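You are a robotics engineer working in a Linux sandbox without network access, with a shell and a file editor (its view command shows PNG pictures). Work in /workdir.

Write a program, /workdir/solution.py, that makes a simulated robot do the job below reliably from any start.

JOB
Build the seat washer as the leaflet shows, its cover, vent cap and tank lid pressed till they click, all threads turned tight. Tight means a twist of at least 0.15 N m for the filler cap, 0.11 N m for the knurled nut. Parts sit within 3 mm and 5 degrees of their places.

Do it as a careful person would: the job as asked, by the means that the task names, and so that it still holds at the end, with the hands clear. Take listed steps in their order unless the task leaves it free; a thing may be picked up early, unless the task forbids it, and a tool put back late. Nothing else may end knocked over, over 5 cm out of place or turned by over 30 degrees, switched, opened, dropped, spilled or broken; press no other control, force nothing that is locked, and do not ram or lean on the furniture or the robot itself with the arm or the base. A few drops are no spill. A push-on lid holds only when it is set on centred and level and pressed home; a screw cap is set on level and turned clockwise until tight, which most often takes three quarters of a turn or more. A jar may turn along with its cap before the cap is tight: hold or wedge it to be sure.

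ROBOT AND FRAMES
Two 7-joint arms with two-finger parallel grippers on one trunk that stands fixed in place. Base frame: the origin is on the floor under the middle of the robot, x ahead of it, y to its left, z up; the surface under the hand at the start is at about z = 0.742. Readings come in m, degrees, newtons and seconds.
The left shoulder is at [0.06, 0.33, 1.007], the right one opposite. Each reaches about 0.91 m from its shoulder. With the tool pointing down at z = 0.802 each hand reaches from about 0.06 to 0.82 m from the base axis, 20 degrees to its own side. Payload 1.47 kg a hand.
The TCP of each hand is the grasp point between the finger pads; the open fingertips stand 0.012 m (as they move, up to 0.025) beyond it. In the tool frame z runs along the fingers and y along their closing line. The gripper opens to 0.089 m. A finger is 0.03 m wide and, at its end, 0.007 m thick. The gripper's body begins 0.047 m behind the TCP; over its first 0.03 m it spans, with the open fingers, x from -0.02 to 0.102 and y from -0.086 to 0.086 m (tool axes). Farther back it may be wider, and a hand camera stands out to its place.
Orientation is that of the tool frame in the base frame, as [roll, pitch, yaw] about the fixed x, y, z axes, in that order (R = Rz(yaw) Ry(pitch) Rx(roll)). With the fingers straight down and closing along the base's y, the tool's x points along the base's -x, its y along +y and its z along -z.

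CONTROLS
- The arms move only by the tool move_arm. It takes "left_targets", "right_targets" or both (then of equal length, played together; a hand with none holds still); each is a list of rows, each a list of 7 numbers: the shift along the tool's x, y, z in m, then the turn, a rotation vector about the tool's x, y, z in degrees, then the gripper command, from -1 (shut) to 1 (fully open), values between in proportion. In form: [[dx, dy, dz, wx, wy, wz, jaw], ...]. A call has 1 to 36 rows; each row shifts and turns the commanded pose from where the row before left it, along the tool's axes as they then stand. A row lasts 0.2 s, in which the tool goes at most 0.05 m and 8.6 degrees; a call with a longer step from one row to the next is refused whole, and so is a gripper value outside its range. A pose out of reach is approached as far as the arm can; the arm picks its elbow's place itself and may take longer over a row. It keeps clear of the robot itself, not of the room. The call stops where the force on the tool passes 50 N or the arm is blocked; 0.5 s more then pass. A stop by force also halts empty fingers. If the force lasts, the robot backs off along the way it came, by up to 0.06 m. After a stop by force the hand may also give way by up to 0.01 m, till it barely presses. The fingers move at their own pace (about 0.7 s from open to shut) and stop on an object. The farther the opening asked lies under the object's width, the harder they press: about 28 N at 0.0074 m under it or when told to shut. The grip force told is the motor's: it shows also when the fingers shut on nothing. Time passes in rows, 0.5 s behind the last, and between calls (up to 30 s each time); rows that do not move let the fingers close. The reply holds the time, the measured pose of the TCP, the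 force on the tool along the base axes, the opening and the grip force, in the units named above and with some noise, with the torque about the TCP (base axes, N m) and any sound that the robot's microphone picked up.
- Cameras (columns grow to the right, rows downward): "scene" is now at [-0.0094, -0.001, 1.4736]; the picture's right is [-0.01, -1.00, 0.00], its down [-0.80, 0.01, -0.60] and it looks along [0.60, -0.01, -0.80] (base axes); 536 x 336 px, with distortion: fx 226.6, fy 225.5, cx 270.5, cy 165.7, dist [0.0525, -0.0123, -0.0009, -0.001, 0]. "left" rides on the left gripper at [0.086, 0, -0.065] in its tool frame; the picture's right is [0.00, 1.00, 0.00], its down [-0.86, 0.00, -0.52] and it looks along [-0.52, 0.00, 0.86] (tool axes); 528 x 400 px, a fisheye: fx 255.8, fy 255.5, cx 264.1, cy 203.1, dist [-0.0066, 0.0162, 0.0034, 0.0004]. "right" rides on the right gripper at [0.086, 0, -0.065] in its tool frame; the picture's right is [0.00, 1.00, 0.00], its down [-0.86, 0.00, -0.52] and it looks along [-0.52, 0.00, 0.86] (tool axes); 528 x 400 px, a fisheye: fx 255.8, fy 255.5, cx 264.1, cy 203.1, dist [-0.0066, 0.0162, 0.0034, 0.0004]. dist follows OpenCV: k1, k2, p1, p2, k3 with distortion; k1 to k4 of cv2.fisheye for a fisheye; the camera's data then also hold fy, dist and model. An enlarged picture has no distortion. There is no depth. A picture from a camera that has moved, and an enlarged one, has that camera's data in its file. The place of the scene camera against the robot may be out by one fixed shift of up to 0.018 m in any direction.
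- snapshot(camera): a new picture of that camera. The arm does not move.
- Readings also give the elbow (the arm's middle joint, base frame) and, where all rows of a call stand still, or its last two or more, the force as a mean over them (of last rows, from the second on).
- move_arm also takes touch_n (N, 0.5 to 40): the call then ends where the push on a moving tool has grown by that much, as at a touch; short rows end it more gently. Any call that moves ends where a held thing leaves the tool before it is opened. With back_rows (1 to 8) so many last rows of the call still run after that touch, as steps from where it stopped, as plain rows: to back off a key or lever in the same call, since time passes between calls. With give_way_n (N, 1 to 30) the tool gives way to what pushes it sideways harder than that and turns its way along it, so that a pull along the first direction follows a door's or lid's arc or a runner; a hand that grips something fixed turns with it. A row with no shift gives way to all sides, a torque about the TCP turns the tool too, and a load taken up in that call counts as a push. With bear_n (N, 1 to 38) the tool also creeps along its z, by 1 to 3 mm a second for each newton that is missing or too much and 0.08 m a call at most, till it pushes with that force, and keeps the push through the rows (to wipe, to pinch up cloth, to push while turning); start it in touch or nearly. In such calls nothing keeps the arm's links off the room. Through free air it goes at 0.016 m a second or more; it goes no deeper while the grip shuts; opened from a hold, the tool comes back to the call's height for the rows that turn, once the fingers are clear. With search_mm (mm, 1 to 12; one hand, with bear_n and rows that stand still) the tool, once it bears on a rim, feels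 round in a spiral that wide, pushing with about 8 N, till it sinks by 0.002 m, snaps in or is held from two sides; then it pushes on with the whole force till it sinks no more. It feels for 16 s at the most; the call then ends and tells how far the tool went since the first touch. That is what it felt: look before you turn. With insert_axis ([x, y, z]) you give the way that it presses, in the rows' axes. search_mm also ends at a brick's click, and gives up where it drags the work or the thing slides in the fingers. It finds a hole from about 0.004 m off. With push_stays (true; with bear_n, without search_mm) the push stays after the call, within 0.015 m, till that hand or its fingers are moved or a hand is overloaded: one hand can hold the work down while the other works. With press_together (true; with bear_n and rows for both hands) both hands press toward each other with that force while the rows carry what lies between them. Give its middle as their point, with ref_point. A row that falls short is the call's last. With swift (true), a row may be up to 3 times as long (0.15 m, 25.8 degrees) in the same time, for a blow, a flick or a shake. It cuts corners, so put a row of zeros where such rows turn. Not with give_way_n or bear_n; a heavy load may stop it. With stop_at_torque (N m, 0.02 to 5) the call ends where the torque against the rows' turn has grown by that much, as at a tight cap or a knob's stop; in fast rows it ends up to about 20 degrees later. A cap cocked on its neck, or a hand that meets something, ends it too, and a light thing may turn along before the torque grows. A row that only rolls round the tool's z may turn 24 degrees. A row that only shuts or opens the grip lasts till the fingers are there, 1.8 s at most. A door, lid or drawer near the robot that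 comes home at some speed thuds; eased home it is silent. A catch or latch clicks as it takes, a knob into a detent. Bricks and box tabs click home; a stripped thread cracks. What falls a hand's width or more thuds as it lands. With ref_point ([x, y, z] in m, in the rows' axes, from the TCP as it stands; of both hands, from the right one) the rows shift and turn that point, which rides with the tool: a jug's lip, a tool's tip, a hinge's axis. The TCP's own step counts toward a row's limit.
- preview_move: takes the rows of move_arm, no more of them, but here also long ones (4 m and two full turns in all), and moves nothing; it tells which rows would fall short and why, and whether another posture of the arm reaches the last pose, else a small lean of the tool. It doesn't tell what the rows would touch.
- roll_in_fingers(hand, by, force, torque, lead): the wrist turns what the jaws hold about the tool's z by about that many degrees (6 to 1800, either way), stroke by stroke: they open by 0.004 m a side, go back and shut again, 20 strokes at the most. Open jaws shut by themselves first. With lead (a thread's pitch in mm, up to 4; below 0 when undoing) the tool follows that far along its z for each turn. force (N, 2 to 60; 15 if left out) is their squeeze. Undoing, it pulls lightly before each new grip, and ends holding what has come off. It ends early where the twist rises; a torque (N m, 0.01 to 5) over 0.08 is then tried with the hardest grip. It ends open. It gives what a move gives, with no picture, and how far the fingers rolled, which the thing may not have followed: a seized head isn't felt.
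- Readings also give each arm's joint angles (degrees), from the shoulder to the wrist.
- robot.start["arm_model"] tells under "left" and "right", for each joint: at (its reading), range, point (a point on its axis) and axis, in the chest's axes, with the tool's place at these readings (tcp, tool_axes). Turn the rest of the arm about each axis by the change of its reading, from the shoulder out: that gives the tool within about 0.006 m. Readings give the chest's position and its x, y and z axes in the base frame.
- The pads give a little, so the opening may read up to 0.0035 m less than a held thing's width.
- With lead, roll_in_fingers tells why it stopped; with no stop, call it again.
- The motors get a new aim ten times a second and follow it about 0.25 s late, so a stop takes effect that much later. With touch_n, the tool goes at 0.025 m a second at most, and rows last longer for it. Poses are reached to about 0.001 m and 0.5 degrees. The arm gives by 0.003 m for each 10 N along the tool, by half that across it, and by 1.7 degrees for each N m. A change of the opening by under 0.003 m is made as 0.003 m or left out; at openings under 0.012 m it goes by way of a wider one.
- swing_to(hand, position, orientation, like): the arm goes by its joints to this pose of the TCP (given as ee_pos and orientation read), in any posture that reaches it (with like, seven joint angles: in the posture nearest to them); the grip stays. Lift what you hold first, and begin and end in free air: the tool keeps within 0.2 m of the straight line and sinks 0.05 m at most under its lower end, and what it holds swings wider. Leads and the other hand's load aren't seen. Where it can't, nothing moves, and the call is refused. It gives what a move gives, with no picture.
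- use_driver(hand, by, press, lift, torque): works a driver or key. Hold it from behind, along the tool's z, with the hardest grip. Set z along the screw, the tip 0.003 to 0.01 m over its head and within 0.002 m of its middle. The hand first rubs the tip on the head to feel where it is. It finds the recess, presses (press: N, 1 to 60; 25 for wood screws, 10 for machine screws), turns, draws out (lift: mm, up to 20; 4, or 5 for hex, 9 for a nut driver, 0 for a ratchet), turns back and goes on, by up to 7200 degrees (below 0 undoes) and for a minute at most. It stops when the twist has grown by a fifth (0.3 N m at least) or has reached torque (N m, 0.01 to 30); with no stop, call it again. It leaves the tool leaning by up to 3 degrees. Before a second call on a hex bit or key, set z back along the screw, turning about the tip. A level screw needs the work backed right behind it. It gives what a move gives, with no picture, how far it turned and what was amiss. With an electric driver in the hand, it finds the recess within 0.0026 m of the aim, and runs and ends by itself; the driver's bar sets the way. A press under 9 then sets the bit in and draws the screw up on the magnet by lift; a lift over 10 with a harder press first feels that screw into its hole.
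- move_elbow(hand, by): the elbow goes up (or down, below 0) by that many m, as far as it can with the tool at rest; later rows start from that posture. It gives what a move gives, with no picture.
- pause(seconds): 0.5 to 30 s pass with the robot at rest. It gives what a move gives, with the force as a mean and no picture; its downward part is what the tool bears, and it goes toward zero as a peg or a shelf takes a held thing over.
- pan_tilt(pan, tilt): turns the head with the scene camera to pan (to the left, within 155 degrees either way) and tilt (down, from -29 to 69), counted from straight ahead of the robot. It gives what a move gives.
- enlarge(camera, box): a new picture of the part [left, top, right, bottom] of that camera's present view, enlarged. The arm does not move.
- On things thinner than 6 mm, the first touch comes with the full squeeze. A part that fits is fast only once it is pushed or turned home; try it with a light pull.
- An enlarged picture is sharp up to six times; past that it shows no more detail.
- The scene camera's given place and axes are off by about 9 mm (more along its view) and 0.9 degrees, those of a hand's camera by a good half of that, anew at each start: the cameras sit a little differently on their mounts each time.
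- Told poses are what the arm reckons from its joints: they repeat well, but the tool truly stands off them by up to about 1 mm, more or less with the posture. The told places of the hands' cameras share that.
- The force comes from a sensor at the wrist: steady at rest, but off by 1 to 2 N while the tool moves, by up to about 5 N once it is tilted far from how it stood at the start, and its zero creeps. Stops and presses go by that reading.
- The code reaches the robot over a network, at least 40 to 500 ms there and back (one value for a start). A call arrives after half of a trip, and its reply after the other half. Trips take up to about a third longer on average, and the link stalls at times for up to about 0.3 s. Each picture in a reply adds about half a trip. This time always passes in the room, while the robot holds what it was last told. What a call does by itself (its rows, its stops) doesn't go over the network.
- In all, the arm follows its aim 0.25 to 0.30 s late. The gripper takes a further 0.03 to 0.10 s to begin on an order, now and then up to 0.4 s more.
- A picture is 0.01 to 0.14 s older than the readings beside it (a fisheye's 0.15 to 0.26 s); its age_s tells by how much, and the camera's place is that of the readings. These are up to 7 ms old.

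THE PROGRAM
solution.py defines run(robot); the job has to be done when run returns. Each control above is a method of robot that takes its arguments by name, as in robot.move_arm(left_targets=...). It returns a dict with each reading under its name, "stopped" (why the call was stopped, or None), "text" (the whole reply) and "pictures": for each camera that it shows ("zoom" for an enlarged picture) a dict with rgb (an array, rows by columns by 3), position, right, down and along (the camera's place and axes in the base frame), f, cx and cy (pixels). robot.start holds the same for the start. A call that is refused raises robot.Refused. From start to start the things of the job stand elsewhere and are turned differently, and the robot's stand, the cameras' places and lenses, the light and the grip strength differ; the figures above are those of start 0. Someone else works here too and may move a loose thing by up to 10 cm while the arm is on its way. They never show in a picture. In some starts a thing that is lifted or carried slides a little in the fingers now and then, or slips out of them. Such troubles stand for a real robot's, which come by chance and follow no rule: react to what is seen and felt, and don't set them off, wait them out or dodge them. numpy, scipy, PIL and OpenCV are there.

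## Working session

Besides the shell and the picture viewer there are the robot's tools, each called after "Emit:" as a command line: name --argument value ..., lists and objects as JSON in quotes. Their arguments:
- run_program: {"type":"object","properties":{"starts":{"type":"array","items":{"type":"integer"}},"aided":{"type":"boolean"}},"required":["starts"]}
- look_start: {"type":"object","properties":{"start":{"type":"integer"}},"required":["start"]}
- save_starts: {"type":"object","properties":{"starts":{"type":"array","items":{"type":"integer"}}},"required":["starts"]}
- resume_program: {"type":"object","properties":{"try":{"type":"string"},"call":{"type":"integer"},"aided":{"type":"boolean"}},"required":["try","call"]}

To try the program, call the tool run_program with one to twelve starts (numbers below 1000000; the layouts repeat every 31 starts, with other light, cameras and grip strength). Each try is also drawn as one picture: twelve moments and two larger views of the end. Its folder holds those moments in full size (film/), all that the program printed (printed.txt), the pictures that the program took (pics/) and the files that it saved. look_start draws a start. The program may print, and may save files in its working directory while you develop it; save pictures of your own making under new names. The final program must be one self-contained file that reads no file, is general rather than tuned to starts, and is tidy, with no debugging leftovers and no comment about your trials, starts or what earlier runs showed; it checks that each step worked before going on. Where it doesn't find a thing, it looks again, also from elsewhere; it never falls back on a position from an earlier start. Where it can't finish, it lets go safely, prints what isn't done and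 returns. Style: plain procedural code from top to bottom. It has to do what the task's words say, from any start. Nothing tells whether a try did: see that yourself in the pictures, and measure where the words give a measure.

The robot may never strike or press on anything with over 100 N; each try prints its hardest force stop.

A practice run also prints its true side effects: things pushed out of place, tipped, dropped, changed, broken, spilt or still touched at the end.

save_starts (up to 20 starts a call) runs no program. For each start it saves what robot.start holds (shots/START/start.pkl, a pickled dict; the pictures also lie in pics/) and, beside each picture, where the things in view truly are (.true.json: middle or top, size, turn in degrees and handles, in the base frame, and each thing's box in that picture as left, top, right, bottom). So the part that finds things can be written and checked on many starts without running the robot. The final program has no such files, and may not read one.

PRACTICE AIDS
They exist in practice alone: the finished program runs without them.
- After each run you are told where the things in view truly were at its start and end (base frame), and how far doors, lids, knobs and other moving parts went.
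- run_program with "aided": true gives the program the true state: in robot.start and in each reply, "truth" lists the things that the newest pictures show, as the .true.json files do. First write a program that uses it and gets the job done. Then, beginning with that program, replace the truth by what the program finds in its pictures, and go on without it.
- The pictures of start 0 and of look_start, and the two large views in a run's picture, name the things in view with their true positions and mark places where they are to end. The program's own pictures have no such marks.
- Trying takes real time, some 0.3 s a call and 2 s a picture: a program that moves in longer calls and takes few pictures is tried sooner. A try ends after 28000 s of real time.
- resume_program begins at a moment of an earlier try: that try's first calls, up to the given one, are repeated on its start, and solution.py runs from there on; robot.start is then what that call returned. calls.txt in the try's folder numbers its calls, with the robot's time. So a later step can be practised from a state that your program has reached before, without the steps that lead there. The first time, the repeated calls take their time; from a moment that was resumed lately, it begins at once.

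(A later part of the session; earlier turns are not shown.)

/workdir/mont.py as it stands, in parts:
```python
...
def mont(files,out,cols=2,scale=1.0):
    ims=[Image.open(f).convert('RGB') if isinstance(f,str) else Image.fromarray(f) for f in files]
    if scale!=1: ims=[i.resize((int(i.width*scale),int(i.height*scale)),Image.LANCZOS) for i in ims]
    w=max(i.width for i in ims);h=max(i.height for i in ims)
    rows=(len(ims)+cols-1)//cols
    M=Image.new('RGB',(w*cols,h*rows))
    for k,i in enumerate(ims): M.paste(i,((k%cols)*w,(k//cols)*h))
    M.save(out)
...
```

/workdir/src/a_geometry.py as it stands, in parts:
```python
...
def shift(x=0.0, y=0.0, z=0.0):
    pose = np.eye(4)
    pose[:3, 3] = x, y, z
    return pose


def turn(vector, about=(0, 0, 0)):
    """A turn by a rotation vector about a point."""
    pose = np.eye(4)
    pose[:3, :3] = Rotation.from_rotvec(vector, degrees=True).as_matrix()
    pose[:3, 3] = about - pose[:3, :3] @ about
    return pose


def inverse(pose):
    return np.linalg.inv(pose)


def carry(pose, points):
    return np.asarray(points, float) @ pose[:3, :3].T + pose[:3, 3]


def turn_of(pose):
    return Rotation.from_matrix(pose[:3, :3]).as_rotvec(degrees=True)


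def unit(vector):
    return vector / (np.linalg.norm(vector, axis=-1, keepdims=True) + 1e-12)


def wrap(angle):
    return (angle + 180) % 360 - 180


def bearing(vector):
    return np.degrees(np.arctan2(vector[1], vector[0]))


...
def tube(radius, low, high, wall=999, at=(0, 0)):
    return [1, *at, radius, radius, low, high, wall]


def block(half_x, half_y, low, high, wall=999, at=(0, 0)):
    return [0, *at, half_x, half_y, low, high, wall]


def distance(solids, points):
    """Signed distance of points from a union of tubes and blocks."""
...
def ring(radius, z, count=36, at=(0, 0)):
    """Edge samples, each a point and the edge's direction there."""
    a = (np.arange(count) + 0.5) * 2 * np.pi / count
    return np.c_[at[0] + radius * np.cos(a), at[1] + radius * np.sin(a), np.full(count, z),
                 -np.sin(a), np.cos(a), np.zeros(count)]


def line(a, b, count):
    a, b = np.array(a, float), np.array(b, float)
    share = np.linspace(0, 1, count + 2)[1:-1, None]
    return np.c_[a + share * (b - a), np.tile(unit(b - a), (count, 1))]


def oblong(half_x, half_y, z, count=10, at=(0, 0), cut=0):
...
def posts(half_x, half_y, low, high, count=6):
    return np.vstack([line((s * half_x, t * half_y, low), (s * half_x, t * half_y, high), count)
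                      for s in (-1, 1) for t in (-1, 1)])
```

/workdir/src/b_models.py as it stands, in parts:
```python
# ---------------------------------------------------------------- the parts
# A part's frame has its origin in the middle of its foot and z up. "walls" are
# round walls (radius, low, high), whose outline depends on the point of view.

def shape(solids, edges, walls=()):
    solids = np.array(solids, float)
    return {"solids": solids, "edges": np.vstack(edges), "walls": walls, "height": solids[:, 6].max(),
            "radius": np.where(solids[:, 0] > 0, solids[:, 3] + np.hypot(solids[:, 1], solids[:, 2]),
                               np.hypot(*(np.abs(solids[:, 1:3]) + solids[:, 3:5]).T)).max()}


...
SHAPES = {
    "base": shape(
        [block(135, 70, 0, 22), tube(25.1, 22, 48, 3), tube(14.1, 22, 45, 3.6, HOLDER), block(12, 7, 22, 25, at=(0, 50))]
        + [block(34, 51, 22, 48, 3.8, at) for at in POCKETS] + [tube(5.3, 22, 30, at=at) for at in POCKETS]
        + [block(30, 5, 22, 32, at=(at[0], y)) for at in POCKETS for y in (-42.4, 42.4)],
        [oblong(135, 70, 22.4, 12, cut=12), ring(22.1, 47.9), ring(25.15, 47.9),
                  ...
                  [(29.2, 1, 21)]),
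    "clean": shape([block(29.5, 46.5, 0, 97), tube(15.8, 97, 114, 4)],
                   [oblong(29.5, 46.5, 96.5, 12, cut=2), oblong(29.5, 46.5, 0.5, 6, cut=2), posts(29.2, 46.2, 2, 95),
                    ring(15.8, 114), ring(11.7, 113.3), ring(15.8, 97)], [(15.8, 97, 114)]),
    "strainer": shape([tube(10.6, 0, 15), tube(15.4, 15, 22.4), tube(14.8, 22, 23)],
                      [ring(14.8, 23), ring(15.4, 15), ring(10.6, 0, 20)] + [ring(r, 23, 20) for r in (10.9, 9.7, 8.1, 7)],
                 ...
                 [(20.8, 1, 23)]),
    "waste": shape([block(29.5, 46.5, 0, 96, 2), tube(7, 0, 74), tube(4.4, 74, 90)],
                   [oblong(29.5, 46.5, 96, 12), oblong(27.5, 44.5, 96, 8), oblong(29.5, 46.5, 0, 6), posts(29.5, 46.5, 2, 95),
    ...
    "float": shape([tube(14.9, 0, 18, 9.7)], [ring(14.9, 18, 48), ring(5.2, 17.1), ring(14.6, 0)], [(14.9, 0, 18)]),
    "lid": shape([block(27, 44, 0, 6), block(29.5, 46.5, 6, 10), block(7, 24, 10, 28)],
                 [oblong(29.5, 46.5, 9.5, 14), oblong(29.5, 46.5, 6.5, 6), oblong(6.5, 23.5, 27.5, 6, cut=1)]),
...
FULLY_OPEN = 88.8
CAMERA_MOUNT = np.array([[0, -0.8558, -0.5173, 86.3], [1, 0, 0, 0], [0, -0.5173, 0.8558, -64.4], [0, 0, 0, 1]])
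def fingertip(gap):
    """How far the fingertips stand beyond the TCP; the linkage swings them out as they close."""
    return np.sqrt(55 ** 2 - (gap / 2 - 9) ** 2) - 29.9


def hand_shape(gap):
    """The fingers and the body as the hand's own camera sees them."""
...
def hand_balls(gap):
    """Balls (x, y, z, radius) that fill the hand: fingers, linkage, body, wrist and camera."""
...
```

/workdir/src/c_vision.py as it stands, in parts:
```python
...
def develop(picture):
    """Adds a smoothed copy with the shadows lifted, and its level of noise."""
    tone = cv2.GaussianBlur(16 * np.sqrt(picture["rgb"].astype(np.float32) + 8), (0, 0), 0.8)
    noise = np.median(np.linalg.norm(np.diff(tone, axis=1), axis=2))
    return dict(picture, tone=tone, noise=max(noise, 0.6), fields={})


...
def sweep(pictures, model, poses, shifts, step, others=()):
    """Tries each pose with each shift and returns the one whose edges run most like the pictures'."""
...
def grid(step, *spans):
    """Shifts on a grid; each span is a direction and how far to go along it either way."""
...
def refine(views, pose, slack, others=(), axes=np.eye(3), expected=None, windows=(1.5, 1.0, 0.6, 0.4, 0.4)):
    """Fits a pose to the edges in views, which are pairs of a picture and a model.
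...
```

```bash
cd /workdir; cat lib0.py; cat dv.py; cat mont.py; cat t1.py; cat e.py
```

```text
import numpy as np, cv2, pickle
from PIL import Image
from scipy.spatial.transform import Rotation as Rot
np.set_printoptions(precision=4, suppress=True, linewidth=160)
S={}
def note(r):
    if 'left_ee_pos' in r: S['r']=r
    return r
def pose(h):
    r=S['r']; return np.array(r[h+'_ee_pos']), Rot.from_euler('xyz',r[h+'_orientation'],degrees=True).as_matrix()
def down(yaw=0,tilt=0):
    return (Rot.from_euler('z',yaw,degrees=True)*Rot.from_euler('y',-tilt,degrees=True)*Rot.from_euler('xyz',[180,0,180],degrees=True)).as_matrix()
def jaw(g): return float(np.clip(g/0.0888*2-1,-1,1))
def rows_to(p0,R0,p,R,j,step=0.045,astep=8.0,n=1):
    w=Rot.from_matrix(R0.T@R).as_rotvec(degrees=True)
    n=int(max(n,np.ceil(np.linalg.norm(p-p0)/step),np.ceil(np.linalg.norm(w)/astep)))
    out=[];Rc=R0
    for i in range(n):
        out.append([*map(float,Rc.T@(p-p0)/n),*map(float,w/n),j]); Rc=Rc@Rot.from_rotvec(w/n,degrees=True).as_matrix()
    return out
def go(h,p,R=None,g=None,step=0.045,n=1,still=0,**kw):
    p0,R0=pose(h)
    if g is not None: S[h+'g']=g
    rows=rows_to(p0,R0,np.array(p,float),R0 if R is None else R,jaw(S.get(h+'g',0.0888)),step,n=n)
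    rows+=[[0,0,0,0,0,0,rows[-1][6]]]*still
    while rows:
        r=note(S['robot'].move_arm(**{h+'_targets':rows[:36]},**kw)); rows=rows[36:]
        if r['stopped']: break
    return r
def grip(h,g):
    S[h+'g']=g
    return note(S['robot'].move_arm(**{h+'_targets':[[0,0,0,0,0,0,jaw(g)]]}))
def swing(h,p,R,like=None):
    kw={} if like is None else {'like':like}
    return note(S['robot'].swing_to(hand=h,position=[float(v) for v in p],orientation=[float(v) for v in Rot.from_matrix(R).as_euler('xyz',degrees=True)],**kw))
def init(robot):
    S['robot']=robot; S['r']=robot.start
def axes(pic): return np.array([pic['right'],pic['down'],pic['along']],float).T
def project(pic,P):
    q=(np.asarray(P,float)-pic['position'])@axes(pic)
    if pic.get('model')=='fisheye':
        r=np.hypot(q[...,0],q[...,1])+1e-12; t=np.arctan2(r,q[...,2]); k=pic['dist']
        s=t*(1+k[0]*t**2+k[1]*t**4+k[2]*t**6+k[3]*t**8)/r
        x,y=q[...,0]*s,q[...,1]*s
    else:
        x,y=q[...,0]/q[...,2],q[...,1]/q[...,2]
        if 'dist' in pic:
            k=pic['dist'];r2=x*x+y*y;d=1+k[0]*r2+k[1]*r2**2+k[4]*r2**3
            x,y=x*d+2*k[2]*x*y+k[3]*(r2+2*x*x),y*d+k[2]*(r2+2*y*y)+2*k[3]*x*y
    return np.stack([pic['f']*x+pic['cx'],pic.get('fy',pic['f'])*y+pic['cy']],-1)
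def cam_now(h):
    p,R=pose(h); c=dict(S['robot'].start['pictures'][h]); 
    r0=S['robot'].start; p0=np.array(r0[h+'_ee_pos']); R0=Rot.from_euler('xyz',r0[h+'_orientation'],degrees=True).as_matrix()
    c['position']=p+R@R0.T@(c['position']-p0)
    for k in ('right','down','along'): c[k]=R@R0.T@c[k]
    return c
def zoom_at(h,P,half):
    c=cam_now(h); u=project(c,P); s=half/np.linalg.norm(np.array(P)-c['position'])*c['f']
    box=[int(max(0,u[0]-s)),int(max(0,u[1]-s)),int(min(528,u[0]+s)),int(min(400,u[1]+s))]
    r=S['robot'].enlarge(camera=h,box=box); pic=r['pictures']['zoom']; pic['tool']=pose(h); pic['hand']=h; pic['truth']=r.get('truth')
    return pic
def snap(h):
    r=S['robot'].snapshot(camera=h); pic=r['pictures'][h]
    if h!='scene': pic['tool']=pose(h)
    pic['hand']=h; pic['truth']=r.get('truth')
    return pic
def show(h,tag=''):
    r=S['r']; print(tag,'t',r['clock'],r[h+'_ee_pos'],r[h+'_orientation'],'F',r[h+'_contact_force'],'T',r[h+'_wrist_torque'],'gap',r[h+'_finger_gap'],r[h+'_grasp_force'],'stop',r['stopped'],{k:v for k,v in r.items() if k not in S['robot'].start and k not in('truth',)})
import glob,pickle,sys,time
for f in sorted(glob.glob('/workdir/src/[a-y]_*.py')): exec(compile(open(f).read(),f,'exec'))
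from mont import mont
np.set_printoptions(precision=2,suppress=True,linewidth=170)
def oldpic(p,mount=None):
    T=np.eye(4);T[:3,3]=p['tool'][0]*1000;T[:3,:3]=p['tool'][1]
    return develop(dict(rgb=p['rgb'],f=p['f'],centre=np.array([p['cx'],p['cy']]),tool=T,camera=T@(CAMERA_MOUNT if mount is None else mount),gap=p.get('gap',.0888)*1000))
def oldmount(c):
    return CAMERA_MOUNT@shift(*c[:3]*1000)@turn(np.degrees(c[3:]))
def overlay(pic,items,sc=1,gamma=False):
    im=pic['rgb']
    if gamma: im=(np.sqrt(im/255.)*255).astype(np.uint8)
    im=cv2.resize(im,None,fx=sc,fy=sc,interpolation=cv2.INTER_CUBIC)
    for model,pose,others in items:
        for p in pixels(pic,carry(pose,outline(pic,model,pose,others)[:,:3])):
            cv2.circle(im,(int(((p[0]+.5)*sc-.5)*16),int(((p[1]+.5)*sc-.5)*16)),14,(255,0,255),-1,cv2.LINE_AA,4)
    return im
def pstr(T): return '%s tilt %.1f yaw %.1f'%(T[:3,3].round(2),angle_between(T[:3,2],Z),bearing(T[:3,0]))
def fitparams(make,g,pics,poses,slack=(5,5,1.0,.3,.3,10),prior=0.3):
    """fit named dimensions of a model (edges only) over pictures"""
    from scipy.optimize import least_squares
    K=list(g);x0=np.array([g[k] for k in K],float);x=x0.copy();P0=list(poses);poses=list(poses);n=len(pics)
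    for w in(2,1.5,1.0,.7,.5,.5):
        m=make(dict(zip(K,x)));M=[]
        for i,p in enumerate(pics):
            eye=p['camera'][:3,3];E=m['edges'];W=carry(poses[i],E[:,:3])
            ok=in_frame(p,pixels(p,W))&unhidden(W,eye,m,poses[i],-.35)&unhidden(W,eye,hand_shape(p['gap']),p['tool'],-.1)
            at,nr=edge_normals(p,poses[i],E);d,s=nearest_edges(p,at,nr,max(1.5,w*pixels_per_mm(p,poses[i][:3,3])));M.append((at+nr*d[:,None],nr,ok&(s>2)))
        def mk(i,d): return shift(*d[:3])@turn(d[3:],P0[i][:3,3])@P0[i]
        def res(v):
            E=make(dict(zip(K,v)))['edges'];D=v[len(K):].reshape(n,6)
            return np.concatenate([((pixels(p,carry(mk(i,D[i]),E[:,:3]))-M[i][0])*M[i][1]).sum(1)*M[i][2] for i,p in enumerate(pics)]+[(v[:len(K)]-x0)*prior,(D/slack).ravel()*2])
        D=np.zeros(n*6) if w==2 else v[len(K):]
        v=least_squares(res,np.r_[x,D],loss='soft_l1',f_scale=.6,max_nfev=12).x;x=v[:len(K)];poses=[mk(i,v[len(K):].reshape(n,6)[i]) for i in range(n)]
    return dict(zip(K,x.round(2).tolist())),poses
import sys
from PIL import Image
def mont(files,out,cols=2,scale=1.0):
    ims=[Image.open(f).convert('RGB') if isinstance(f,str) else Image.fromarray(f) for f in files]
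    if scale!=1: ims=[i.resize((int(i.width*scale),int(i.height*scale)),Image.LANCZOS) for i in ims]
    w=max(i.width for i in ims);h=max(i.height for i in ims)
    rows=(len(ims)+cols-1)//cols
    M=Image.new('RGB',(w*cols,h*rows))
    for k,i in enumerate(ims): M.paste(i,((k%cols)*w,(k//cols)*h))
    M.save(out)
if __name__=='__main__':
    mont(sys.argv[4:],sys.argv[1],int(sys.argv[2]),float(sys.argv[3]))
from dv import *
o=pickle.load(open('runs/006_start0/out.pkl','rb'));M=oldmount(pickle.load(open('rollcal.pkl','rb'))[0,'right'])
tr={t['name']:t for t in o['vent']['truth']}
def P(n): t=tr[n];return shift(t['centre'][0]*1000,t['centre'][1]*1000,742)@turn(Z*t['yaw'])
mk={'lid':(lambda g:shape([block(g['x'],g['y'],g['z0'],g['z']),block(g['hx'],g['hy'],10,g['hz'])],[oblong(g['x'],g['y'],g['z'],14,cut=2),oblong(g['x'],g['y'],g['z0'],6,cut=2),oblong(g['hx'],g['hy'],g['hz'],6,cut=2),oblong(g['hx'],g['hy'],g['z'],6,cut=2)]),dict(x=29.5,y=46.5,z=9.5,z0=6.5,hx=7,hy=24,hz=27.5),'tank lid'),
'nozzle':(lambda g:shape([tube(10,0,45),block(g['x'],g['y'],68,g['z']),block(g['bx'],g['by'],80,g['bz'])],[oblong(g['bx'],g['by'],g['bz'],8),oblong(g['bx'],g['by'],g['z'],8),oblong(g['x'],g['y'],g['z']-.5,6,cut=2),ring(g['r'],0,20)]+[line((s*g['r'],t*g['y'],g['z1']),(s*g['x'],t*g['y'],g['z2']),8) for s in(-1,1) for t in(-1,1)]),dict(x=27,y=6,z=81,bx=25,by=3.5,bz=88,r=10,z1=45,z2=72),'brush nozzle'),
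'clean':(lambda g:shape([block(g['x'],g['y'],0,g['z']),tube(15.8,97,114,4)],[oblong(g['x'],g['y'],g['z'],12,cut=3),oblong(g['x'],g['y'],0.5,6,cut=3),posts(g['x']-.3,g['y']-.3,2,95),ring(g['ro'],114),ring(g['ri'],g['zi']),ring(g['ro'],g['zn'])]),dict(x=29.5,y=46.5,z=96,ro=15.8,ri=11.7,zi=113.3,zn=97),'clean tank'),
'waste':(lambda g:shape([block(g['x'],g['y'],0,96,2)],[oblong(g['x'],g['y'],96,12),oblong(g['x']-g['w'],g['y']-g['w'],96,8),oblong(g['x'],g['y'],0,6),posts(g['x'],g['y'],2,95),ring(g['r'],g['z'],16),ring(g['r2'],g['z2'],16)]),dict(x=29.5,y=46.5,w=2,r=4.2,z=88,r2=7,z2=70),'waste tank')}
ims=[]
for n,(f,g,tn) in mk.items():
    p=oldpic(o[n],M);q=sweep([p],f(g),[P(tn)],grid(.5,(X,3),(Y,3)),.5);g,ps=fitparams(f,g,[p],[q],slack=(5,5,.3,.1,.1,10));print(n,g,pstr(ps[0]));ims.append(overlay(p,[(f(g),ps[0],())],1.3,True)[::-1,::-1])
mont(ims,'v.png',2)
for n,tn in dict(seal='tank seal',boot='motor boot',motor='motor',impeller='impeller',nut='knurled nut',cover='motor cover',foam='foam filter',strainer='strainer',cap='filler cap',float='float',lid='tank lid',clean='clean tank',waste='waste tank',nozzle='brush nozzle').items():
    p=oldpic(o[n],M);T=P(tn) if n!='seal' else shift(382,-11,742);t=time.time();q=sweep([p],SHAPES[n],[shift(4,-5,0)@T],grid(.8,(X,10),(Y,10)),.8);q,s,c=refine([(p,SHAPES[n])],q,[10,10,3,5,5,10]);print(n,(q[:3,3]-T[:3,3]),pstr(q),round(s,2),c,round(time.time()-t,2))
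def sh(h,tag=''):
    r=S['r']; print(tag,r['clock'],r[h+'_ee_pos'],r[h+'_orientation'],r[h+'_joint angles'],r['stopped'])
def enl(h,box,tag):
    r=S['robot'].enlarge(camera=h,box=box); pic=r['pictures']['zoom']; pic['tool']=pose(h); pic['hand']=h; pic['gap']=S['r'][h+'_finger_gap']; pic['tag']=tag; pic['truth']=r.get('truth'); return pic
CAM=np.array([.0863,0,-.0644])
def run(robot):
    init(robot); out=[]
    R=down(180,-14)
    for h,s in(('left',1),('right',-1)):
        swing(h,[0.38,0.5*s,1.05],R,like=[-30,-10,0,100,0,60,0]); sh(h)
    for h,s,views in(('left',1,[(0.46,0.26),(0.69,0.26)]),('right',-1,[(0.46,-0.33),(0.46,-0.03),(0.69,-0.03),(0.69,-0.33)])):
        for i,(x,y) in enumerate(views):
            go(h,np.array([x,y,1.10])-R@CAM,R,still=3); sh(h)
            out.append(enl(h,[114,0,414,300],'survey'))
            if i==0:
                out.append(enl(h,[124,190,404,400],'finger'))
                grip(h,0.02); note(robot.pause(seconds=0.5))
                out.append(enl(h,[199,180,329,310],'finger'))
                S[h+'g']=0.0888
        b=robot.start['truth'][0]['centre']
        if b[0]<0.6:
            for yaw in(60,140,220,300):
                go(h,[b[0]-0.05,b[1]+0.05*s,0.95],down(yaw),still=4) if yaw!=60 else (go(h,[b[0]-0.05,b[1]+0.05*s,1.0],down(150)),go(h,[b[0]-0.05,b[1]+0.05*s,0.95],down(yaw),still=4))
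                note(robot.pause(seconds=0.5)); sh(h)
                out.append(enl(h,[114,0,414,300],'roll'))
            out.append(enl(h,[124,190,404,400],'finger'))
            go(h,[b[0]-0.05,b[1]+0.05*s,1.0],down(200))
        go(h,[0.38,0.5*s,1.05],R)
    pickle.dump(out,open('out.pkl','wb'))
```

```bash
cd /workdir; ls start0/pics pics runs runs/006_start0 shots/0 shots/0/pics; cat fitfinger.py; python3 -c "
import pickle
s=pickle.load(open('shots/0/start.pkl','rb'))
print([k for k in s]); 
import json
for t in json.load(open('start0/pics/000_scene.true.json')) if False else []: print(t)
"
```

```text
pics:

runs:
002_start1
003_start0
004_start0
005_start0
006_start0
007_start0
008_start0
009_start0
009_start1
009_start10
009_start2

runs/006_start0:
calls.txt
film
film.png
out.pkl
pics
printed.txt
solution.py

shots/0:
pics
start.pkl

shots/0/pics:
000_left.json
000_left.png
000_left.true.json
000_right.json
000_right.png
000_right.true.json
000_scene.json
000_scene.png
000_scene.true.json

start0/pics:
000_left.json
000_left.png
000_right.json
000_right.png
000_scene.json
000_scene.png
from edge0 import *
from mont import mont
rc=pickle.load(open('rollcal.pkl','rb'))
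o=pickle.load(open('runs/008_start0/out.pkl','rb'))[3:]
sets={(0,'left'):o}
for st in(0,10):
  oo=pickle.load(open(f'runs/009_start{st}/out.pkl','rb'))
  for h in('left','right'): sets.setdefault((st,h),[]).extend([p for p in oo if p['tag']=='finger' and p['hand']==h][1:])
def tip(g): return 120.1+np.sqrt(55**2-(g/2-9)**2)-150
G=dict(w1=16,t1=7,d=1.0,w2=15,w3=9,t2=13.5,we=14.9,dy=0.0,w7=13.9,wf=15)
K=list(G)
def model(q,gap):
    g=gap/2+q['dy'];T=tip(gap);E=[]
    for s in(-1,1):
        E+=[line((q['we'],s*(g+3),T-q['d']+1),(q['we'],s*(g+6.5),T-q['d']+1),6),line((q['w1'],s*(g+q['t1']),T-2),(q['w1'],s*(g+q['t1']),T-13),8),
         line((12,s*g,T-q['d']),(-12,s*g,T-q['d']),12),line((-q['w2'],s*g,T-4),(-q['w2'],s*g,T-32),12)]
        if gap<60: E+=[line((q['w3'],s*(g+q['t2']),T-11),(q['w3'],s*(g+q['t2']),T-24),8)]
        if gap<30: E+=[line((q['w7'],s*(g+.2),T-q['d']),(q['w7'],s*(g+1.6),T-q['d']),3)]
    return np.vstack(E)
for P in sets.values():
  for p in P: p['position']=np.array([.0863,0,-.0644]);p['along']=np.array([-.5173,0,.8558]);p['right']=np.array([0,1.,0]);p['down']=np.cross(p['along'],p['right'])
A=ortho_axes(p);import sys;WR=float(sys.argv[1]);keys=list(sets);C=np.array([rc[k] for k in keys]);C0=C.copy();g=np.array([G[k] for k in K]);g0=g.copy()
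for it,w in enumerate((8,6,5,4,3,2,2)):
    M=[]
    for i,k in enumerate(keys):
        for p in sets[k][:4 if it<3 else 9]:
            if it<3 and i>0: continue
            E=model(dict(zip(K,g)),p['gap']*1000);W=E[:,:3]/1000;q=corrected(p,C[i]);uv=project(q,W);t=project(q,W+E[:,3:]*1e-4)-uv;t/=np.linalg.norm(t,axis=1,keepdims=True);n=t[:,::-1]*[1,-1]
            d,s=find_edges(p,uv,n,round(w*(p['f']/350)*(2 if it==3 else 1)));M.append((i,p,uv+n*d[:,None],n,s>4))
    def res(x):
        c=x[len(K):].reshape(-1,6)
        return np.concatenate([((project(corrected(p,c[i]),model(dict(zip(K,x)),p['gap']*1000)[:,:3]/1000)-uv)*n).sum(1)*ok for i,p,uv,n,ok in M]+[(x[:len(K)]-g0)*0.1,[0],((c-C0)[:,3:]@A.T*[1,1,0.05]).ravel()/0.001*WR,((c-C0)[:,:3]@A.T*[1,1,0.3]).ravel()/0.001*WR*2])
    x=least_squares(res,np.r_[g,C.ravel()],loss='soft_l1',f_scale=0.3,x_scale=np.r_[g*0+1,C.ravel()*0+.001],max_nfev=15).x;g=x[:len(K)];C=x[len(K):].reshape(-1,6)
print(dict(zip(K,g.round(2).tolist())),np.median(abs(res(x))))
A=ortho_axes(p)
print(np.c_[(C-C0)[:,:3]@A.T*1000,np.degrees((C-C0)[:,3:]@A.T)].round(2))
mont([draw(p,project(corrected(p,C[i]),model(dict(zip(K,g)),p['gap']*1000)[:,:3]/1000),1)[130:] for i,p,*_ in [M[j] for j in(0,3,5,9)]],'v.png',2)
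['stopped', 'text', 'clock', 'left_ee_pos', 'left_orientation', 'left_contact_force', 'left_wrist_torque', 'left_finger_gap', 'left_grasp_force', 'left_joint angles', 'left_elbow', 'right_ee_pos', 'right_orientation', 'right_contact_force', 'right_wrist_torque', 'right_finger_gap', 'right_grasp_force', 'right_joint angles', 'right_elbow', 'chest position', 'chest axes', 'head pan, tilt', 'pictures', 'arm_model']
```

View /workdir/start0/pics/000_scene.png

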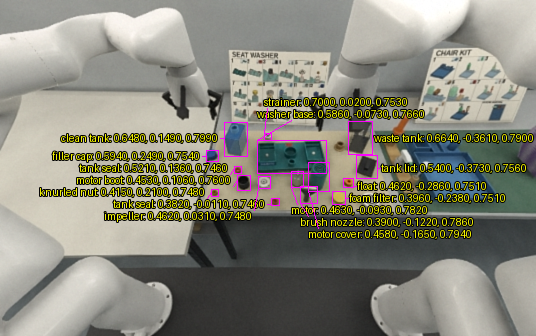

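```bash
cd /workdir; python3 - <<'E'
import pickle,json,numpy as np
s=pickle.load(open('shots/0/start.pkl','rb'))
for j in s['arm_model']['left']['joints'] if 'joints' in s['arm_model']['left'] else []: print(j)
print(s['arm_model']['left'].keys() if isinstance(s['arm_model']['left'],dict) else s['arm_model']['left'])
print({k:v for k,v in s['pictures']['left'].items() if k!='rgb'})
for i in range(16):
    s=pickle.load(open(f'shots/{i}/start.pkl','rb'))
    T=json.load(open(f'shots/{i}/pics/000_scene.true.json'))
    T=T if isinstance(T,list) else T['things']
    d={t['name']:t for t in T}
    c=d.get('motor cover',{})
    print(i,s['chest position'],s['left_ee_pos'],s['right_ee_pos'],d['washer base']['centre'],d['washer base']['yaw'],len(T),c.get('centre'),c.get('yaw'),c.get('tilt'))
print(c)
E
cat runs/009_start0/calls.txt | head -12
```

```text
dict_keys(['at', 'range', 'point', 'axis', 'slides', 'tcp', 'tool_axes'])
{'position': array([0.4778, 0.2368, 1.0539]), 'right': array([-2.1e-03,  1.0e+00, -8.0e-04]), 'down': array([0.8561, 0.0022, 0.5169]), 'along': array([ 5.169e-01,  4.000e-04, -8.561e-01]), 'f': 255.8, 'cx': 264.1, 'cy': 203.1, 'fy': 255.5, 'dist': array([-0.0066,  0.0162,  0.0034,  0.0004]), 'model': 'fisheye', 'age_s': 0.24}
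0 [0.0002, 0.0001, 1.0071] [0.5638, 0.2366, 0.9893] [0.4304, -0.1723, 1.0704] [0.586, -0.073, 0.766] -87.0 16 [0.458, -0.165, 0.794] -95.0 0
1 [0.0002, -0.0001, 1.0071] [0.4283, 0.1747, 1.0072] [0.4476, -0.1176, 1.0426] [0.703, -0.045, 0.766] -93.0 16 [0.506, -0.13, 0.771] -52.0 90
2 [-0.0002, -0.0001, 1.0071] [0.4519, 0.1005, 1.0199] [0.4053, -0.2231, 1.0897] [0.645, -0.09, 0.766] -90.0 16 [0.776, -0.292, 0.771] 54.0 90
3 [0.0001, 0.0002, 1.007] [0.4468, 0.1222, 1.0079] [0.4248, -0.251, 1.0044] [0.722, -0.151, 0.766] -95.0 16 [0.49, -0.098, 0.771] 166.0 90
4 [-0.0001, -0.0001, 1.0068] [0.602, 0.2395, 0.9961] [0.359, -0.1557, 1.0963] [0.645, -0.04, 0.766] -90.0 16 [0.477, -0.172, 0.771] -165.0 90
5 [0.0, -0.0001, 1.0069] [0.4515, 0.1021, 1.0169] [0.438, -0.3221, 1.0127] [0.688, -0.182, 0.766] -4.0 16 [0.536, -0.412, 0.771] -7.0 90
6 [0.0001, 0.0, 1.0069] [0.3917, 0.2467, 1.096] [0.3843, -0.0756, 1.0856] [0.678, 0.074, 0.766] -92.0 16 [0.484, 0.007, 0.771] 179.0 90
7 [0.0, -0.0001, 1.007] [0.4276, 0.1776, 1.0748] [0.3845, -0.2569, 1.0949] [0.713, -0.087, 0.766] -92.0 16 [0.551, 0.029, 0.771] 25.0 90
8 [0.0, -0.0001, 1.0071] [0.4449, 0.1276, 0.9911] [0.4288, -0.1745, 1.0597] [0.612, -0.136, 0.766] -88.0 16 [0.365, 0.022, 0.771] 88.0 90
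9 [-0.0001, 0.0001, 1.007] [0.3769, 0.2687, 1.0684] [0.3809, -0.0893, 1.0805] [0.683, 0.057, 0.766] -89.0 16 [0.524, -0.009, 0.771] -15.0 90
10 [0.0, 0.0, 1.0071] [0.4196, 0.1952, 1.0635] [0.4014, -0.2301, 1.0903] [0.579, -0.074, 0.766] -89.0 16 [0.426, -0.095, 0.794] -94.0 0
11 [-0.0001, 0.0, 1.007] [0.4371, 0.2445, 1.0891] [0.4426, -0.1351, 1.0617] [0.648, 0.03, 0.766] -89.0 16 [0.424, 0.14, 0.771] -108.0 90
12 [0.0002, 0.0, 1.0071] [0.3668, 0.1375, 1.0802] [0.4291, -0.1734, 1.0348] [0.667, -0.067, 0.766] 107.0 16 [0.508, -0.036, 0.771] -85.0 90
13 [-0.0001, -0.0, 1.007] [0.448, 0.1153, 1.0519] [0.4822, -0.229, 1.001] [0.695, -0.09, 0.766] -90.0 16 [0.573, -0.199, 0.771] 98.0 90
14 [-0.0, 0.0001, 1.007] [0.4138, 0.269, 1.0838] [0.4421, -0.1372, 0.9915] [0.633, 0.058, 0.766] -90.0 16 [0.423, 0.067, 0.771] 101.0 90
15 [0.0001, 0.0002, 1.007] [0.4999, 0.4022, 1.0113] [0.3898, -0.039, 1.0701] [0.62, 0.082, 0.766] -91.0 16 [0.47, 0.007, 0.771] 150.0 90
{'name': 'motor cover', 'centre': [0.47, 0.007, 0.771], 'size': [0.058, 0.058, 0.104], 'yaw': 150.0, 'tilt': 90, 'foot_top_z': [0.742, 0.8], 'box': [275, 166, 306, 198]}
1 3.9 s swing_to
2 7.1 s swing_to
3 9.7 s move_arm
4 9.9 s enlarge
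5 10.3 s enlarge
6 12.0 s move_arm
7 13.2 s pause
8 13.5 s enlarge
9 16.1 s move_arm
10 16.4 s enlarge
11 19.5 s move_arm
12 24.2 s move_arm
```

```bash
cd /workdir; python3 - <<'E'
import pickle,json,numpy as np
s=pickle.load(open('shots/0/start.pkl','rb'))
for h in('left','right'): print(s['arm_model'][h]['range'])
from mont import mont
ims=[]
for st in (0,2):
    o=pickle.load(open(f'runs/009_start{st}/out.pkl','rb'))
    P=[p for p in o if p['tag']=='survey']
    ims+=[P[i]['rgb'][::-1,::-1] for i in (1,4,5,0,3,2)]
mont(ims[:6],'v.png',3,0.8)
E
```

```text
[[-175.0, 175.0], [-116.0, 118.0], [-175.0, 175.0], [-3.0, 181.0], [-175.0, 175.0], [-95.0, 178.0], [-175.0, 175.0]]
[[-175.0, 175.0], [-116.0, 118.0], [-175.0, 175.0], [-3.0, 181.0], [-175.0, 175.0], [-95.0, 178.0], [-175.0, 175.0]]
```

View /workdir/v.png

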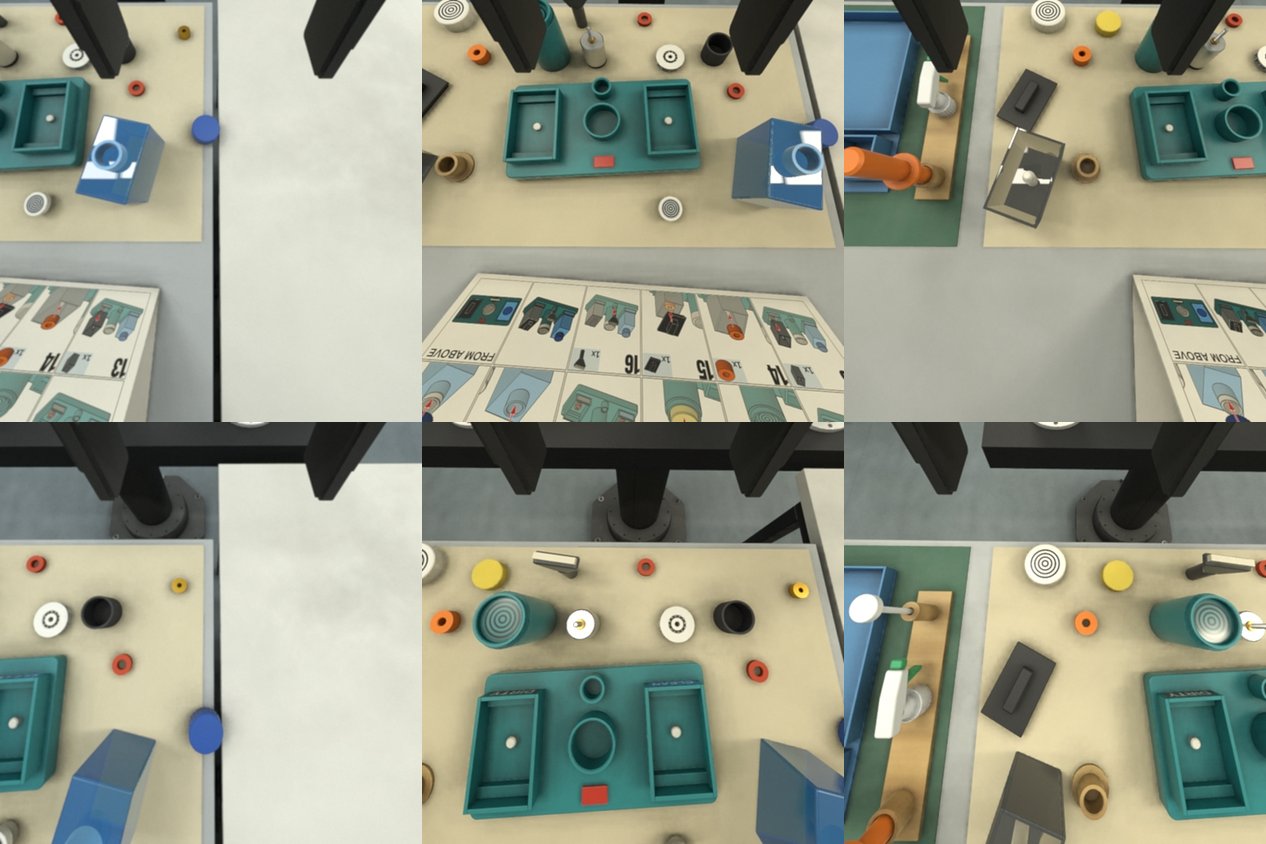

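```bash
cd /workdir; python3 - <<'E'
s=open('src/b_models.py').read()
a=s.index('    "clean": shape(');b=s.index('    "strainer"')
s=s[:a]+'''    "clean": shape([block(29.3, 46.5, 0, 95), tube(16, 95, 114, 4.1)],
                   [oblong(29.3, 46.5, 94.8, 12, cut=3), oblong(29.3, 46.5, 0.5, 6, cut=3), posts(29, 46.2, 2, 93),
                    ring(16, 114), ring(11.9, 113.3), ring(16, 96)], [(16, 97, 114)]),
'''+s[b:]
a=s.index('    "waste": shape(');b=s.index('    "float"')
s=s[:a]+'''    "waste": shape([block(29.5, 46.5, 0, 96, 2.7), tube(6.7, 0, 69), tube(4.5, 69, 87)],
                   [oblong(29.5, 46.5, 96, 12), oblong(26.8, 43.8, 96, 8), oblong(29.5, 46.5, 0, 6),
                    posts(29.5, 46.5, 2, 95), ring(4.5, 87, 16)], [(4.5, 70, 86)]),
'''+s[b:]
a=s.index('    "lid": shape(');b=s.index('}\n\n\n# ------',a)
s=s[:a]+'''    "lid": shape([block(26, 43, 0, 6), block(29.5, 46.5, 6, 9.3), block(7.2, 24, 9, 27.6)],
                 [oblong(29.5, 46.5, 9, 14, cut=2), oblong(7.2, 24, 27.4, 8, cut=1)]),
    "nozzle": shape([tube(9.8, 0, 45), block(18, 6.3, 45, 62), block(27, 6.3, 62, 80), block(25.2, 4.1, 80, 87.4)],
                    [oblong(25.2, 4.1, 87.4, 8), oblong(25.2, 4.1, 80, 8), oblong(27.1, 6.3, 79.5, 6, cut=2), ring(9.8, 0, 20)]
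                    + [line((s * 9.8, t * 6.3, 45), (s * 27, t * 6.3, 72.4), 6) for s in (-1, 1) for t in (-1, 1)],
                    [(9.8, 1, 40)]),
'''+s[b:]
open('src/b_models.py','w').write(s)
E
cat > src/d_motion.py <<'E'
# ---------------------------------------------------------------- moving the arms

SIDE = {"left": 1, "right": -1}
now = {}      # the robot, its last reply, the cameras' mounts and the openings asked of the grippers
things = {}   # name -> kind, pose and whether it has been fitted to the washer


class Trouble(Exception):
    """A step went wrong and has to be tried afresh."""


def call(control, **arguments):
    reply = getattr(now["robot"], control)(**arguments)
    if "clock" in reply:
        now["reply"] = reply
    return reply


def tool(hand):
    pose = shift(*np.array(now["reply"][hand + "_ee_pos"]) * 1000)
    pose[:3, :3] = Rotation.from_euler("xyz", now["reply"][hand + "_orientation"], degrees=True).as_matrix()
    return pose


def opening(hand):
    return now["reply"][hand + "_finger_gap"] * 1000


def shoulder(hand):
    return np.array([60, 330 * SIDE[hand], 1007])


def pointing(heading, tilt):
    """The fingers down with the camera toward the heading, and tilted to point that way."""
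    return turn(Z * heading) @ turn(-Y * tilt) @ turn(X * 180)


def outward(hand, poses):
    """The bearing of the wrist from the shoulder."""
    return bearing((poses[..., :3, 3] - 247 * poses[..., :3, 2] - shoulder(hand)).T)


def wrist_roll(hand, poses):
    """How far the hand is rolled from the middle of its range, where the camera faces outward."""
    return wrap(bearing(poses[..., :3, 1].T) + 90 - outward(hand, poses))


def spare_reach(hand, poses):
    along = poses[..., :3, 2]
    to_wrist = poses[..., :3, 3] - 247 * along - shoulder(hand)
    height = (to_wrist * along).sum(-1)
    return 648.9 - np.hypot(np.linalg.norm(to_wrist - height[..., None] * along, axis=-1) - 76, height)


def leaned(hand, pose):
    """The pose, leaned outward about the TCP as far as it takes to reach it."""
    axis = np.cross(unit((pose[:3, 3] - shoulder(hand)) * (1, 1, 0)), Z)
    for _ in range(40):
        if spare_reach(hand, pose) > 6:
            break
        pose = turn(axis, pose[:3, 3]) @ pose
    return pose


def between(hand, start, end, share):
    """A pose on the way from start to end; the wrist rolls the way round that keeps it off its stop."""
    roll = wrist_roll(hand, end) - wrist_roll(hand, start) + outward(hand, end) - outward(hand, start)
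    pose = turn(Z * roll * share) @ turn(turn_of(turn(-Z * roll) @ end @ inverse(start)) * share) @ start
    pose[:3, 3] = start[:3, 3] + share * (end[:3, 3] - start[:3, 3])
    return pose


def way(hand, start, end, step):
    """The poses of the rows from start to end."""
    angle = abs(wrist_roll(hand, end) - wrist_roll(hand, start)) + np.linalg.norm(turn_of(end @ inverse(start)))
    count = int(max(np.linalg.norm(end[:3, 3] - start[:3, 3]) / step, angle / 16)) + 1
    while True:
        poses = [start] + [leaned(hand, between(hand, start, end, k / count)) for k in range(1, count)] + [end]
        if count > 200 or all(np.linalg.norm(turn_of(b @ inverse(a))) < 8.4 for a, b in zip(poses, poses[1:])):
            return poses[1:]
        count += 1


def row(hand, change=np.eye(4)):
    jaw = np.clip(2 * now["asked"][hand] / FULLY_OPEN - 1, -1, 1)
    return [float(value) for value in (*change[:3, 3] / 1000, *turn_of(change), jaw)]


def move(hand, *goals, step=45, rest=0, **options):
    """Moves through the goals in steps of at most step, then rests for some rows. Returns the reply."""
    poses = [tool(hand)]
    for goal in goals:
        poses += way(hand, poses[-1], goal, step)
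    rows = [row(hand, inverse(a) @ b) for a, b in zip(poses, poses[1:])] + [row(hand)] * rest
    for first in range(0, len(rows), 36):
        reply = call("move_arm", **{hand + "_targets": rows[first:first + 36]}, **options)
        if reply["stopped"]:
            break
    return reply


def miss(hand, goal):
    """How far the tool is from the goal, counting a degree as a millimetre."""
    change = inverse(tool(hand)) @ goal
    return np.linalg.norm(np.r_[change[:3, 3], turn_of(change)])


def go(hand, *goals, step=45, within=8):
    """Moves through free air and corrects until the tool is that near the last goal."""
    for _ in range(4):
        if move(hand, *goals, step=step, rest=2)["stopped"]:
            raise Trouble("the arm was stopped on its way")
        goals = goals[-1:]
        if miss(hand, goals[0]) < within:
            return
    if miss(hand, goals[0]) > within + 2:
        raise Trouble("the arm can't reach there")


def grip(hand, gap):
    now["asked"][hand] = gap
    call("move_arm", **{hand + "_targets": [row(hand)]})


def raised(pose, by):
    return shift(z=by) @ pose


def at_height(hand, pose, height):
    return leaned(hand, raised(pose, now["floor"] + height - pose[2, 3]))


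def swing(hand, pose):
    """Swings the empty hand, high over the table, to a pose with the elbow up."""
    if tool(hand)[2, 3] < now["floor"] + HIGH - 10:
        go(hand, at_height(hand, tool(hand), HIGH))
    like = [-SIDE[hand] * outward(hand, pose), -10, 0, 100, 0, 60, SIDE[hand] * wrist_roll(hand, pose)]
    orientation = Rotation.from_matrix(pose[:3, :3]).as_euler("xyz", degrees=True)
    try:
        call("swing_to", hand=hand, position=(pose[:3, 3] / 1000).tolist(), orientation=orientation.tolist(),
             like=[float(angle) for angle in like])
    except now["robot"].Refused:
        go(hand, pose)


def park(hand):
    pose = shift(380, 500 * SIDE[hand], now["floor"] + 300) @ pointing(0, 14)
    if miss(hand, pose) > 30:
        swing(hand, pose)


def take_turn(hand):
    """Gets the other hand out of this one's way."""
    park("left" if hand == "right" else "right")


HIGH = 250
E
cat > src/e_looking.py <<'E'
# ---------------------------------------------------------------- looking

def enlarged(hand, box):
    zoom = call("enlarge", camera=hand, box=[int(side) for side in box])["pictures"]["zoom"]
    return develop({"rgb": zoom["rgb"], "f": zoom["f"], "centre": np.array([zoom["cx"], zoom["cy"]]),
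                    "camera": tool(hand) @ now["mount"][hand], "tool": tool(hand), "gap": opening(hand)})


def look(hand, point, size):
    """A picture round a point, size pixels of the fisheye wide."""
    local = carry(inverse(tool(hand) @ now["mount"][hand]), point)
    middle = (264, 203) + 256 * unit(local[:2]) * np.arctan2(np.hypot(*local[:2]), local[2])
    corner_at = np.clip(middle - size / 2, 0, (528 - size, 400 - size))
    return enlarged(hand, [*corner_at, *corner_at + size])


def calibrate(hand):
    """Finds where the camera truly sits on the hand, from the outline of the fingers at two openings."""
    now["mount"][hand], views = CAMERA_MOUNT, []
    for gap, box in ((20, (199, 180, 329, 310)), (FULLY_OPEN, (124, 190, 404, 400))):
        grip(hand, gap)
        call("pause", seconds=0.5)
        views.append((dict(enlarged(hand, box), camera=CAMERA_MOUNT), hand_shape(opening(hand))))
    now["mount"][hand] = mount_from(views)


def mount_from(views):
    best = (0, np.eye(4))
    for depth in np.arange(-12, 13, 2.0):
        right, down, _ = CAMERA_MOUNT[:3, :3].T
        pose = shift(*unit(Z * fingertip(20) - CAMERA_MOUNT[:3, 3]) * depth)
        pose = sweep([views[0][0]], views[0][1], [pose], grid(0.8, (right, 13), (down, 13)), 0.8, None)
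        pose, share, _ = refine(views, pose, (8, 8, 8, 0.8, 0.8, 0.8), None, expected=np.eye(4),
                                windows=(1.5, 1.5, 1.0, 0.6, 0.4, 0.3))
        if share > best[0]:
            best = (share, pose)
    return inverse(best[1]) @ CAMERA_MOUNT


def body(name):
    return SHAPES[things[name]["kind"]], things[name]["pose"]


def bodies(*without):
    return [body(name) for name in things if name not in without]


def middle_of(name):
    model, pose = body(name)
    return carry(pose, Z * model["height"] / 2)


def relocate(name, pose):
    """Puts a thing at a new pose in the robot's mind; what is fitted to the base goes with it."""
    change = pose @ inverse(things[name]["pose"])
    things[name]["pose"] = pose
    if name == "base":
        for thing in things.values():
            if thing["fitted"]:
                thing["pose"] = change @ thing["pose"]


def sight(picture, name, reach, slack, step=0.7):
    """Looks for a thing within reach of where it is thought to be. Returns the share of its edges that were found."""
    model, pose = body(name)
    others = bodies(name)
    found = sweep([picture], model, [pose], grid(step, (X, reach), (Y, reach)), step, others)
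    expected = shift(*(found - pose)[:3, 3] * (reach > 2)) @ pose
    found, share, count = refine([(picture, model)], found, slack, others, expected=expected)
    if count < 20 or share < FOUND:
        return 0
    relocate(name, found)
    return share


def sight_held(picture, name, in_hand):
    """Finds how a part sits in the fingers. It may have slid along them or turned between them."""
    model, others, hand_pose = SHAPES[things[name]["kind"]], bodies(name), picture["tool"]
    axes, expected = hand_pose[:3, :3], hand_pose @ in_hand
    pose, share, _ = refine([(picture, model)], expected, (0.5, 0.3, 0.3, 0.5, 1.0, 1.0), others, axes, expected)
    things[name]["pose"] = pose
    return share


FOUND = 0.35
E
cat > src/f_planning.py <<'E'
# ---------------------------------------------------------------- planning
# How a kind of part is held: its width, the heights over its foot between which the pads touch it,
# the bearing of the line that the fingers close along (None: any), the squeeze in mm, the most tilt.

HOLDS = {
    "seal": (25.8, 1.2, 8.5, None, 3.0, 12),
    "boot": (42.6, 27.5, 36, None, 3.5, 12),
    "motor": (35.6, 35, 54, None, 8, 24),
    "impeller": (46.8, 1.5, 12, None, 8, 16),
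    "nut": (21.6, 2, 13, None, 8, 16),
    "cover": (58, 74, 97, None, 8, 24),
    "foam": (43.6, 9, 18, None, 3.5, 12),
    "vent": (58.4, 4, 21, None, 8, 20),
    "clean": (58.6, 68, 95, 0, 8, 24),
    "strainer": (30.8, 16, 23, None, 6, 12),
    "cap": (41.6, 5, 23, None, 8, 20),
    "waste": (59, 70, 96, 0, 8, 24),
    "float": (29.8, 5, 18, None, 6, 16),
    "lid": (14.4, 11, 27.5, 0, 8, 20),
    "nozzle": (54.2, 62, 80, 0, 8, 20),
}
LEEWAY = 14   # how much wider than a part the fingers are opened round it


def hold(kind, spin, tilt):
    """The tool's pose on a part, in the part's frame."""
    width, low, high, *_ = HOLDS[kind]
    tip = low + 13 * np.sin(np.radians(abs(tilt)))
    middle = (tip + high) / 2
    depth = (middle - tip) / np.cos(np.radians(tilt))
    return shift(z=middle) @ pointing(spin, tilt) @ shift(z=depth - fingertip(width))


def spins(kind, step=15):
    closing = HOLDS[kind][3]
    return np.arange(0, 360, step) if closing is None else np.array([closing - 90, closing + 90])


def room(poses, gap, others):
    """For each pose of the tool, how near the hand comes to the other things."""
    balls = hand_balls(gap)
    points = np.einsum("nij,bj->nbi", poses[:, :3, :3], balls[:, :3]) + poses[:, None, :3, 3]
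    nearest = np.full(points.shape[:2], 40.0)
    for model, pose in others:
        local = carry(inverse(pose), points)
        near = ((np.hypot(local[..., 0], local[..., 1]) < model["radius"] + balls[:, 3] + 40)
                & (np.abs(local[..., 2] - model["height"] / 2) < model["height"] / 2 + balls[:, 3] + 40))
        gaps = distance(model["solids"], local[near]) - np.broadcast_to(balls[:, 3], near.shape)[near]
        nearest[near] = np.minimum(nearest[near], gaps)
    over_table = np.where(balls[:, 3] > 5, points[..., 2] - balls[:, 3] - now["floor"], 40)
    return np.minimum(nearest, over_table).min(1)


def trespass(poses):
    """How far the hand stands out over the area of the parts, where it isn't known what stands."""
    balls = hand_balls(60)
    points = np.einsum("nij,bj->nbi", poses[:, :3, :3], balls[:, :3]) + poses[:, None, :3, 3]
    low, high = now["area"]
    beyond = np.maximum(np.maximum(low[1] - points[..., 1], points[..., 1] - high[1]), points[..., 0] - high[0])
    return np.maximum(beyond + balls[:, 3] - 0.5 * np.maximum(points[..., 2] - now["floor"] - 150, 0), 0).max(1)


def view_blocked(poses, point, others):
    """For each pose of the tool, whether something stands between its camera and a point."""
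    eyes = (poses @ CAMERA_MOUNT)[:, None, :3, 3]
    points = point + (eyes - point) * np.linspace(0.3, 0.9, 7)[:, None]
    return np.min([distance(model["solids"], carry(inverse(pose), points)).min(1) for model, pose in others], 0) < 2


def costs(hand, poses, gap, others, point, rise):
    """How bad each pose of the tool is for working at a point, coming from rise above it."""
    reach = np.minimum(spare_reach(hand, poses), spare_reach(hand, raised(poses, rise)))
    roll = np.abs(wrist_roll(hand, poses))
    cost = np.where((reach > 4) & (roll < 150), 0.0, np.inf)
    live = np.isfinite(cost)
    if live.any():
        poses, reach, roll = poses[live], reach[live], roll[live]
        free = np.min([room(raised(poses, by), gap, others) for by in (0, rise / 2, rise)], 0)
        cost[live] = (np.where(free > 0.5, 60 / (np.maximum(free, 0) + 1), np.inf) + 60 / reach + (roll / 90) ** 3
                      + trespass(poses) / 5 + 6 * view_blocked(poses, point, others))
    return cost


def plan(name, goal, rise):
    """Chooses the hand, its hold on a part, and the part's pose at the goal. Returns the cost too."""
    kind, start = things[name]["kind"], things[name]["pose"]
    width, _, high, _, _, most_tilt = HOLDS[kind]
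    others, best = bodies(name), (np.inf, None, None, None)
    for tilt in np.arange(-most_tilt, most_tilt + 1, 4):
        holds = np.array([hold(kind, spin, tilt) for spin in spins(kind)])
        for hand in SIDE:
            taking = costs(hand, start @ holds, width + LEEWAY + 4, others, carry(start, Z * high), 30)
            if np.isfinite(taking.min()):
                leaving = costs(hand, goal @ holds, width + 8, others, carry(goal, Z * rise), rise + 8)
                cost = taking.min() + leaving.min() + (tilt / 6) ** 2 + 2 * (tilt != 0)
                if cost < best[0]:
                    chosen = holds[taking.argmin()]
                    best = (cost, hand, chosen, goal @ holds[leaving.argmin()] @ inverse(chosen))
    return best
E
```

```text
(no output)
```

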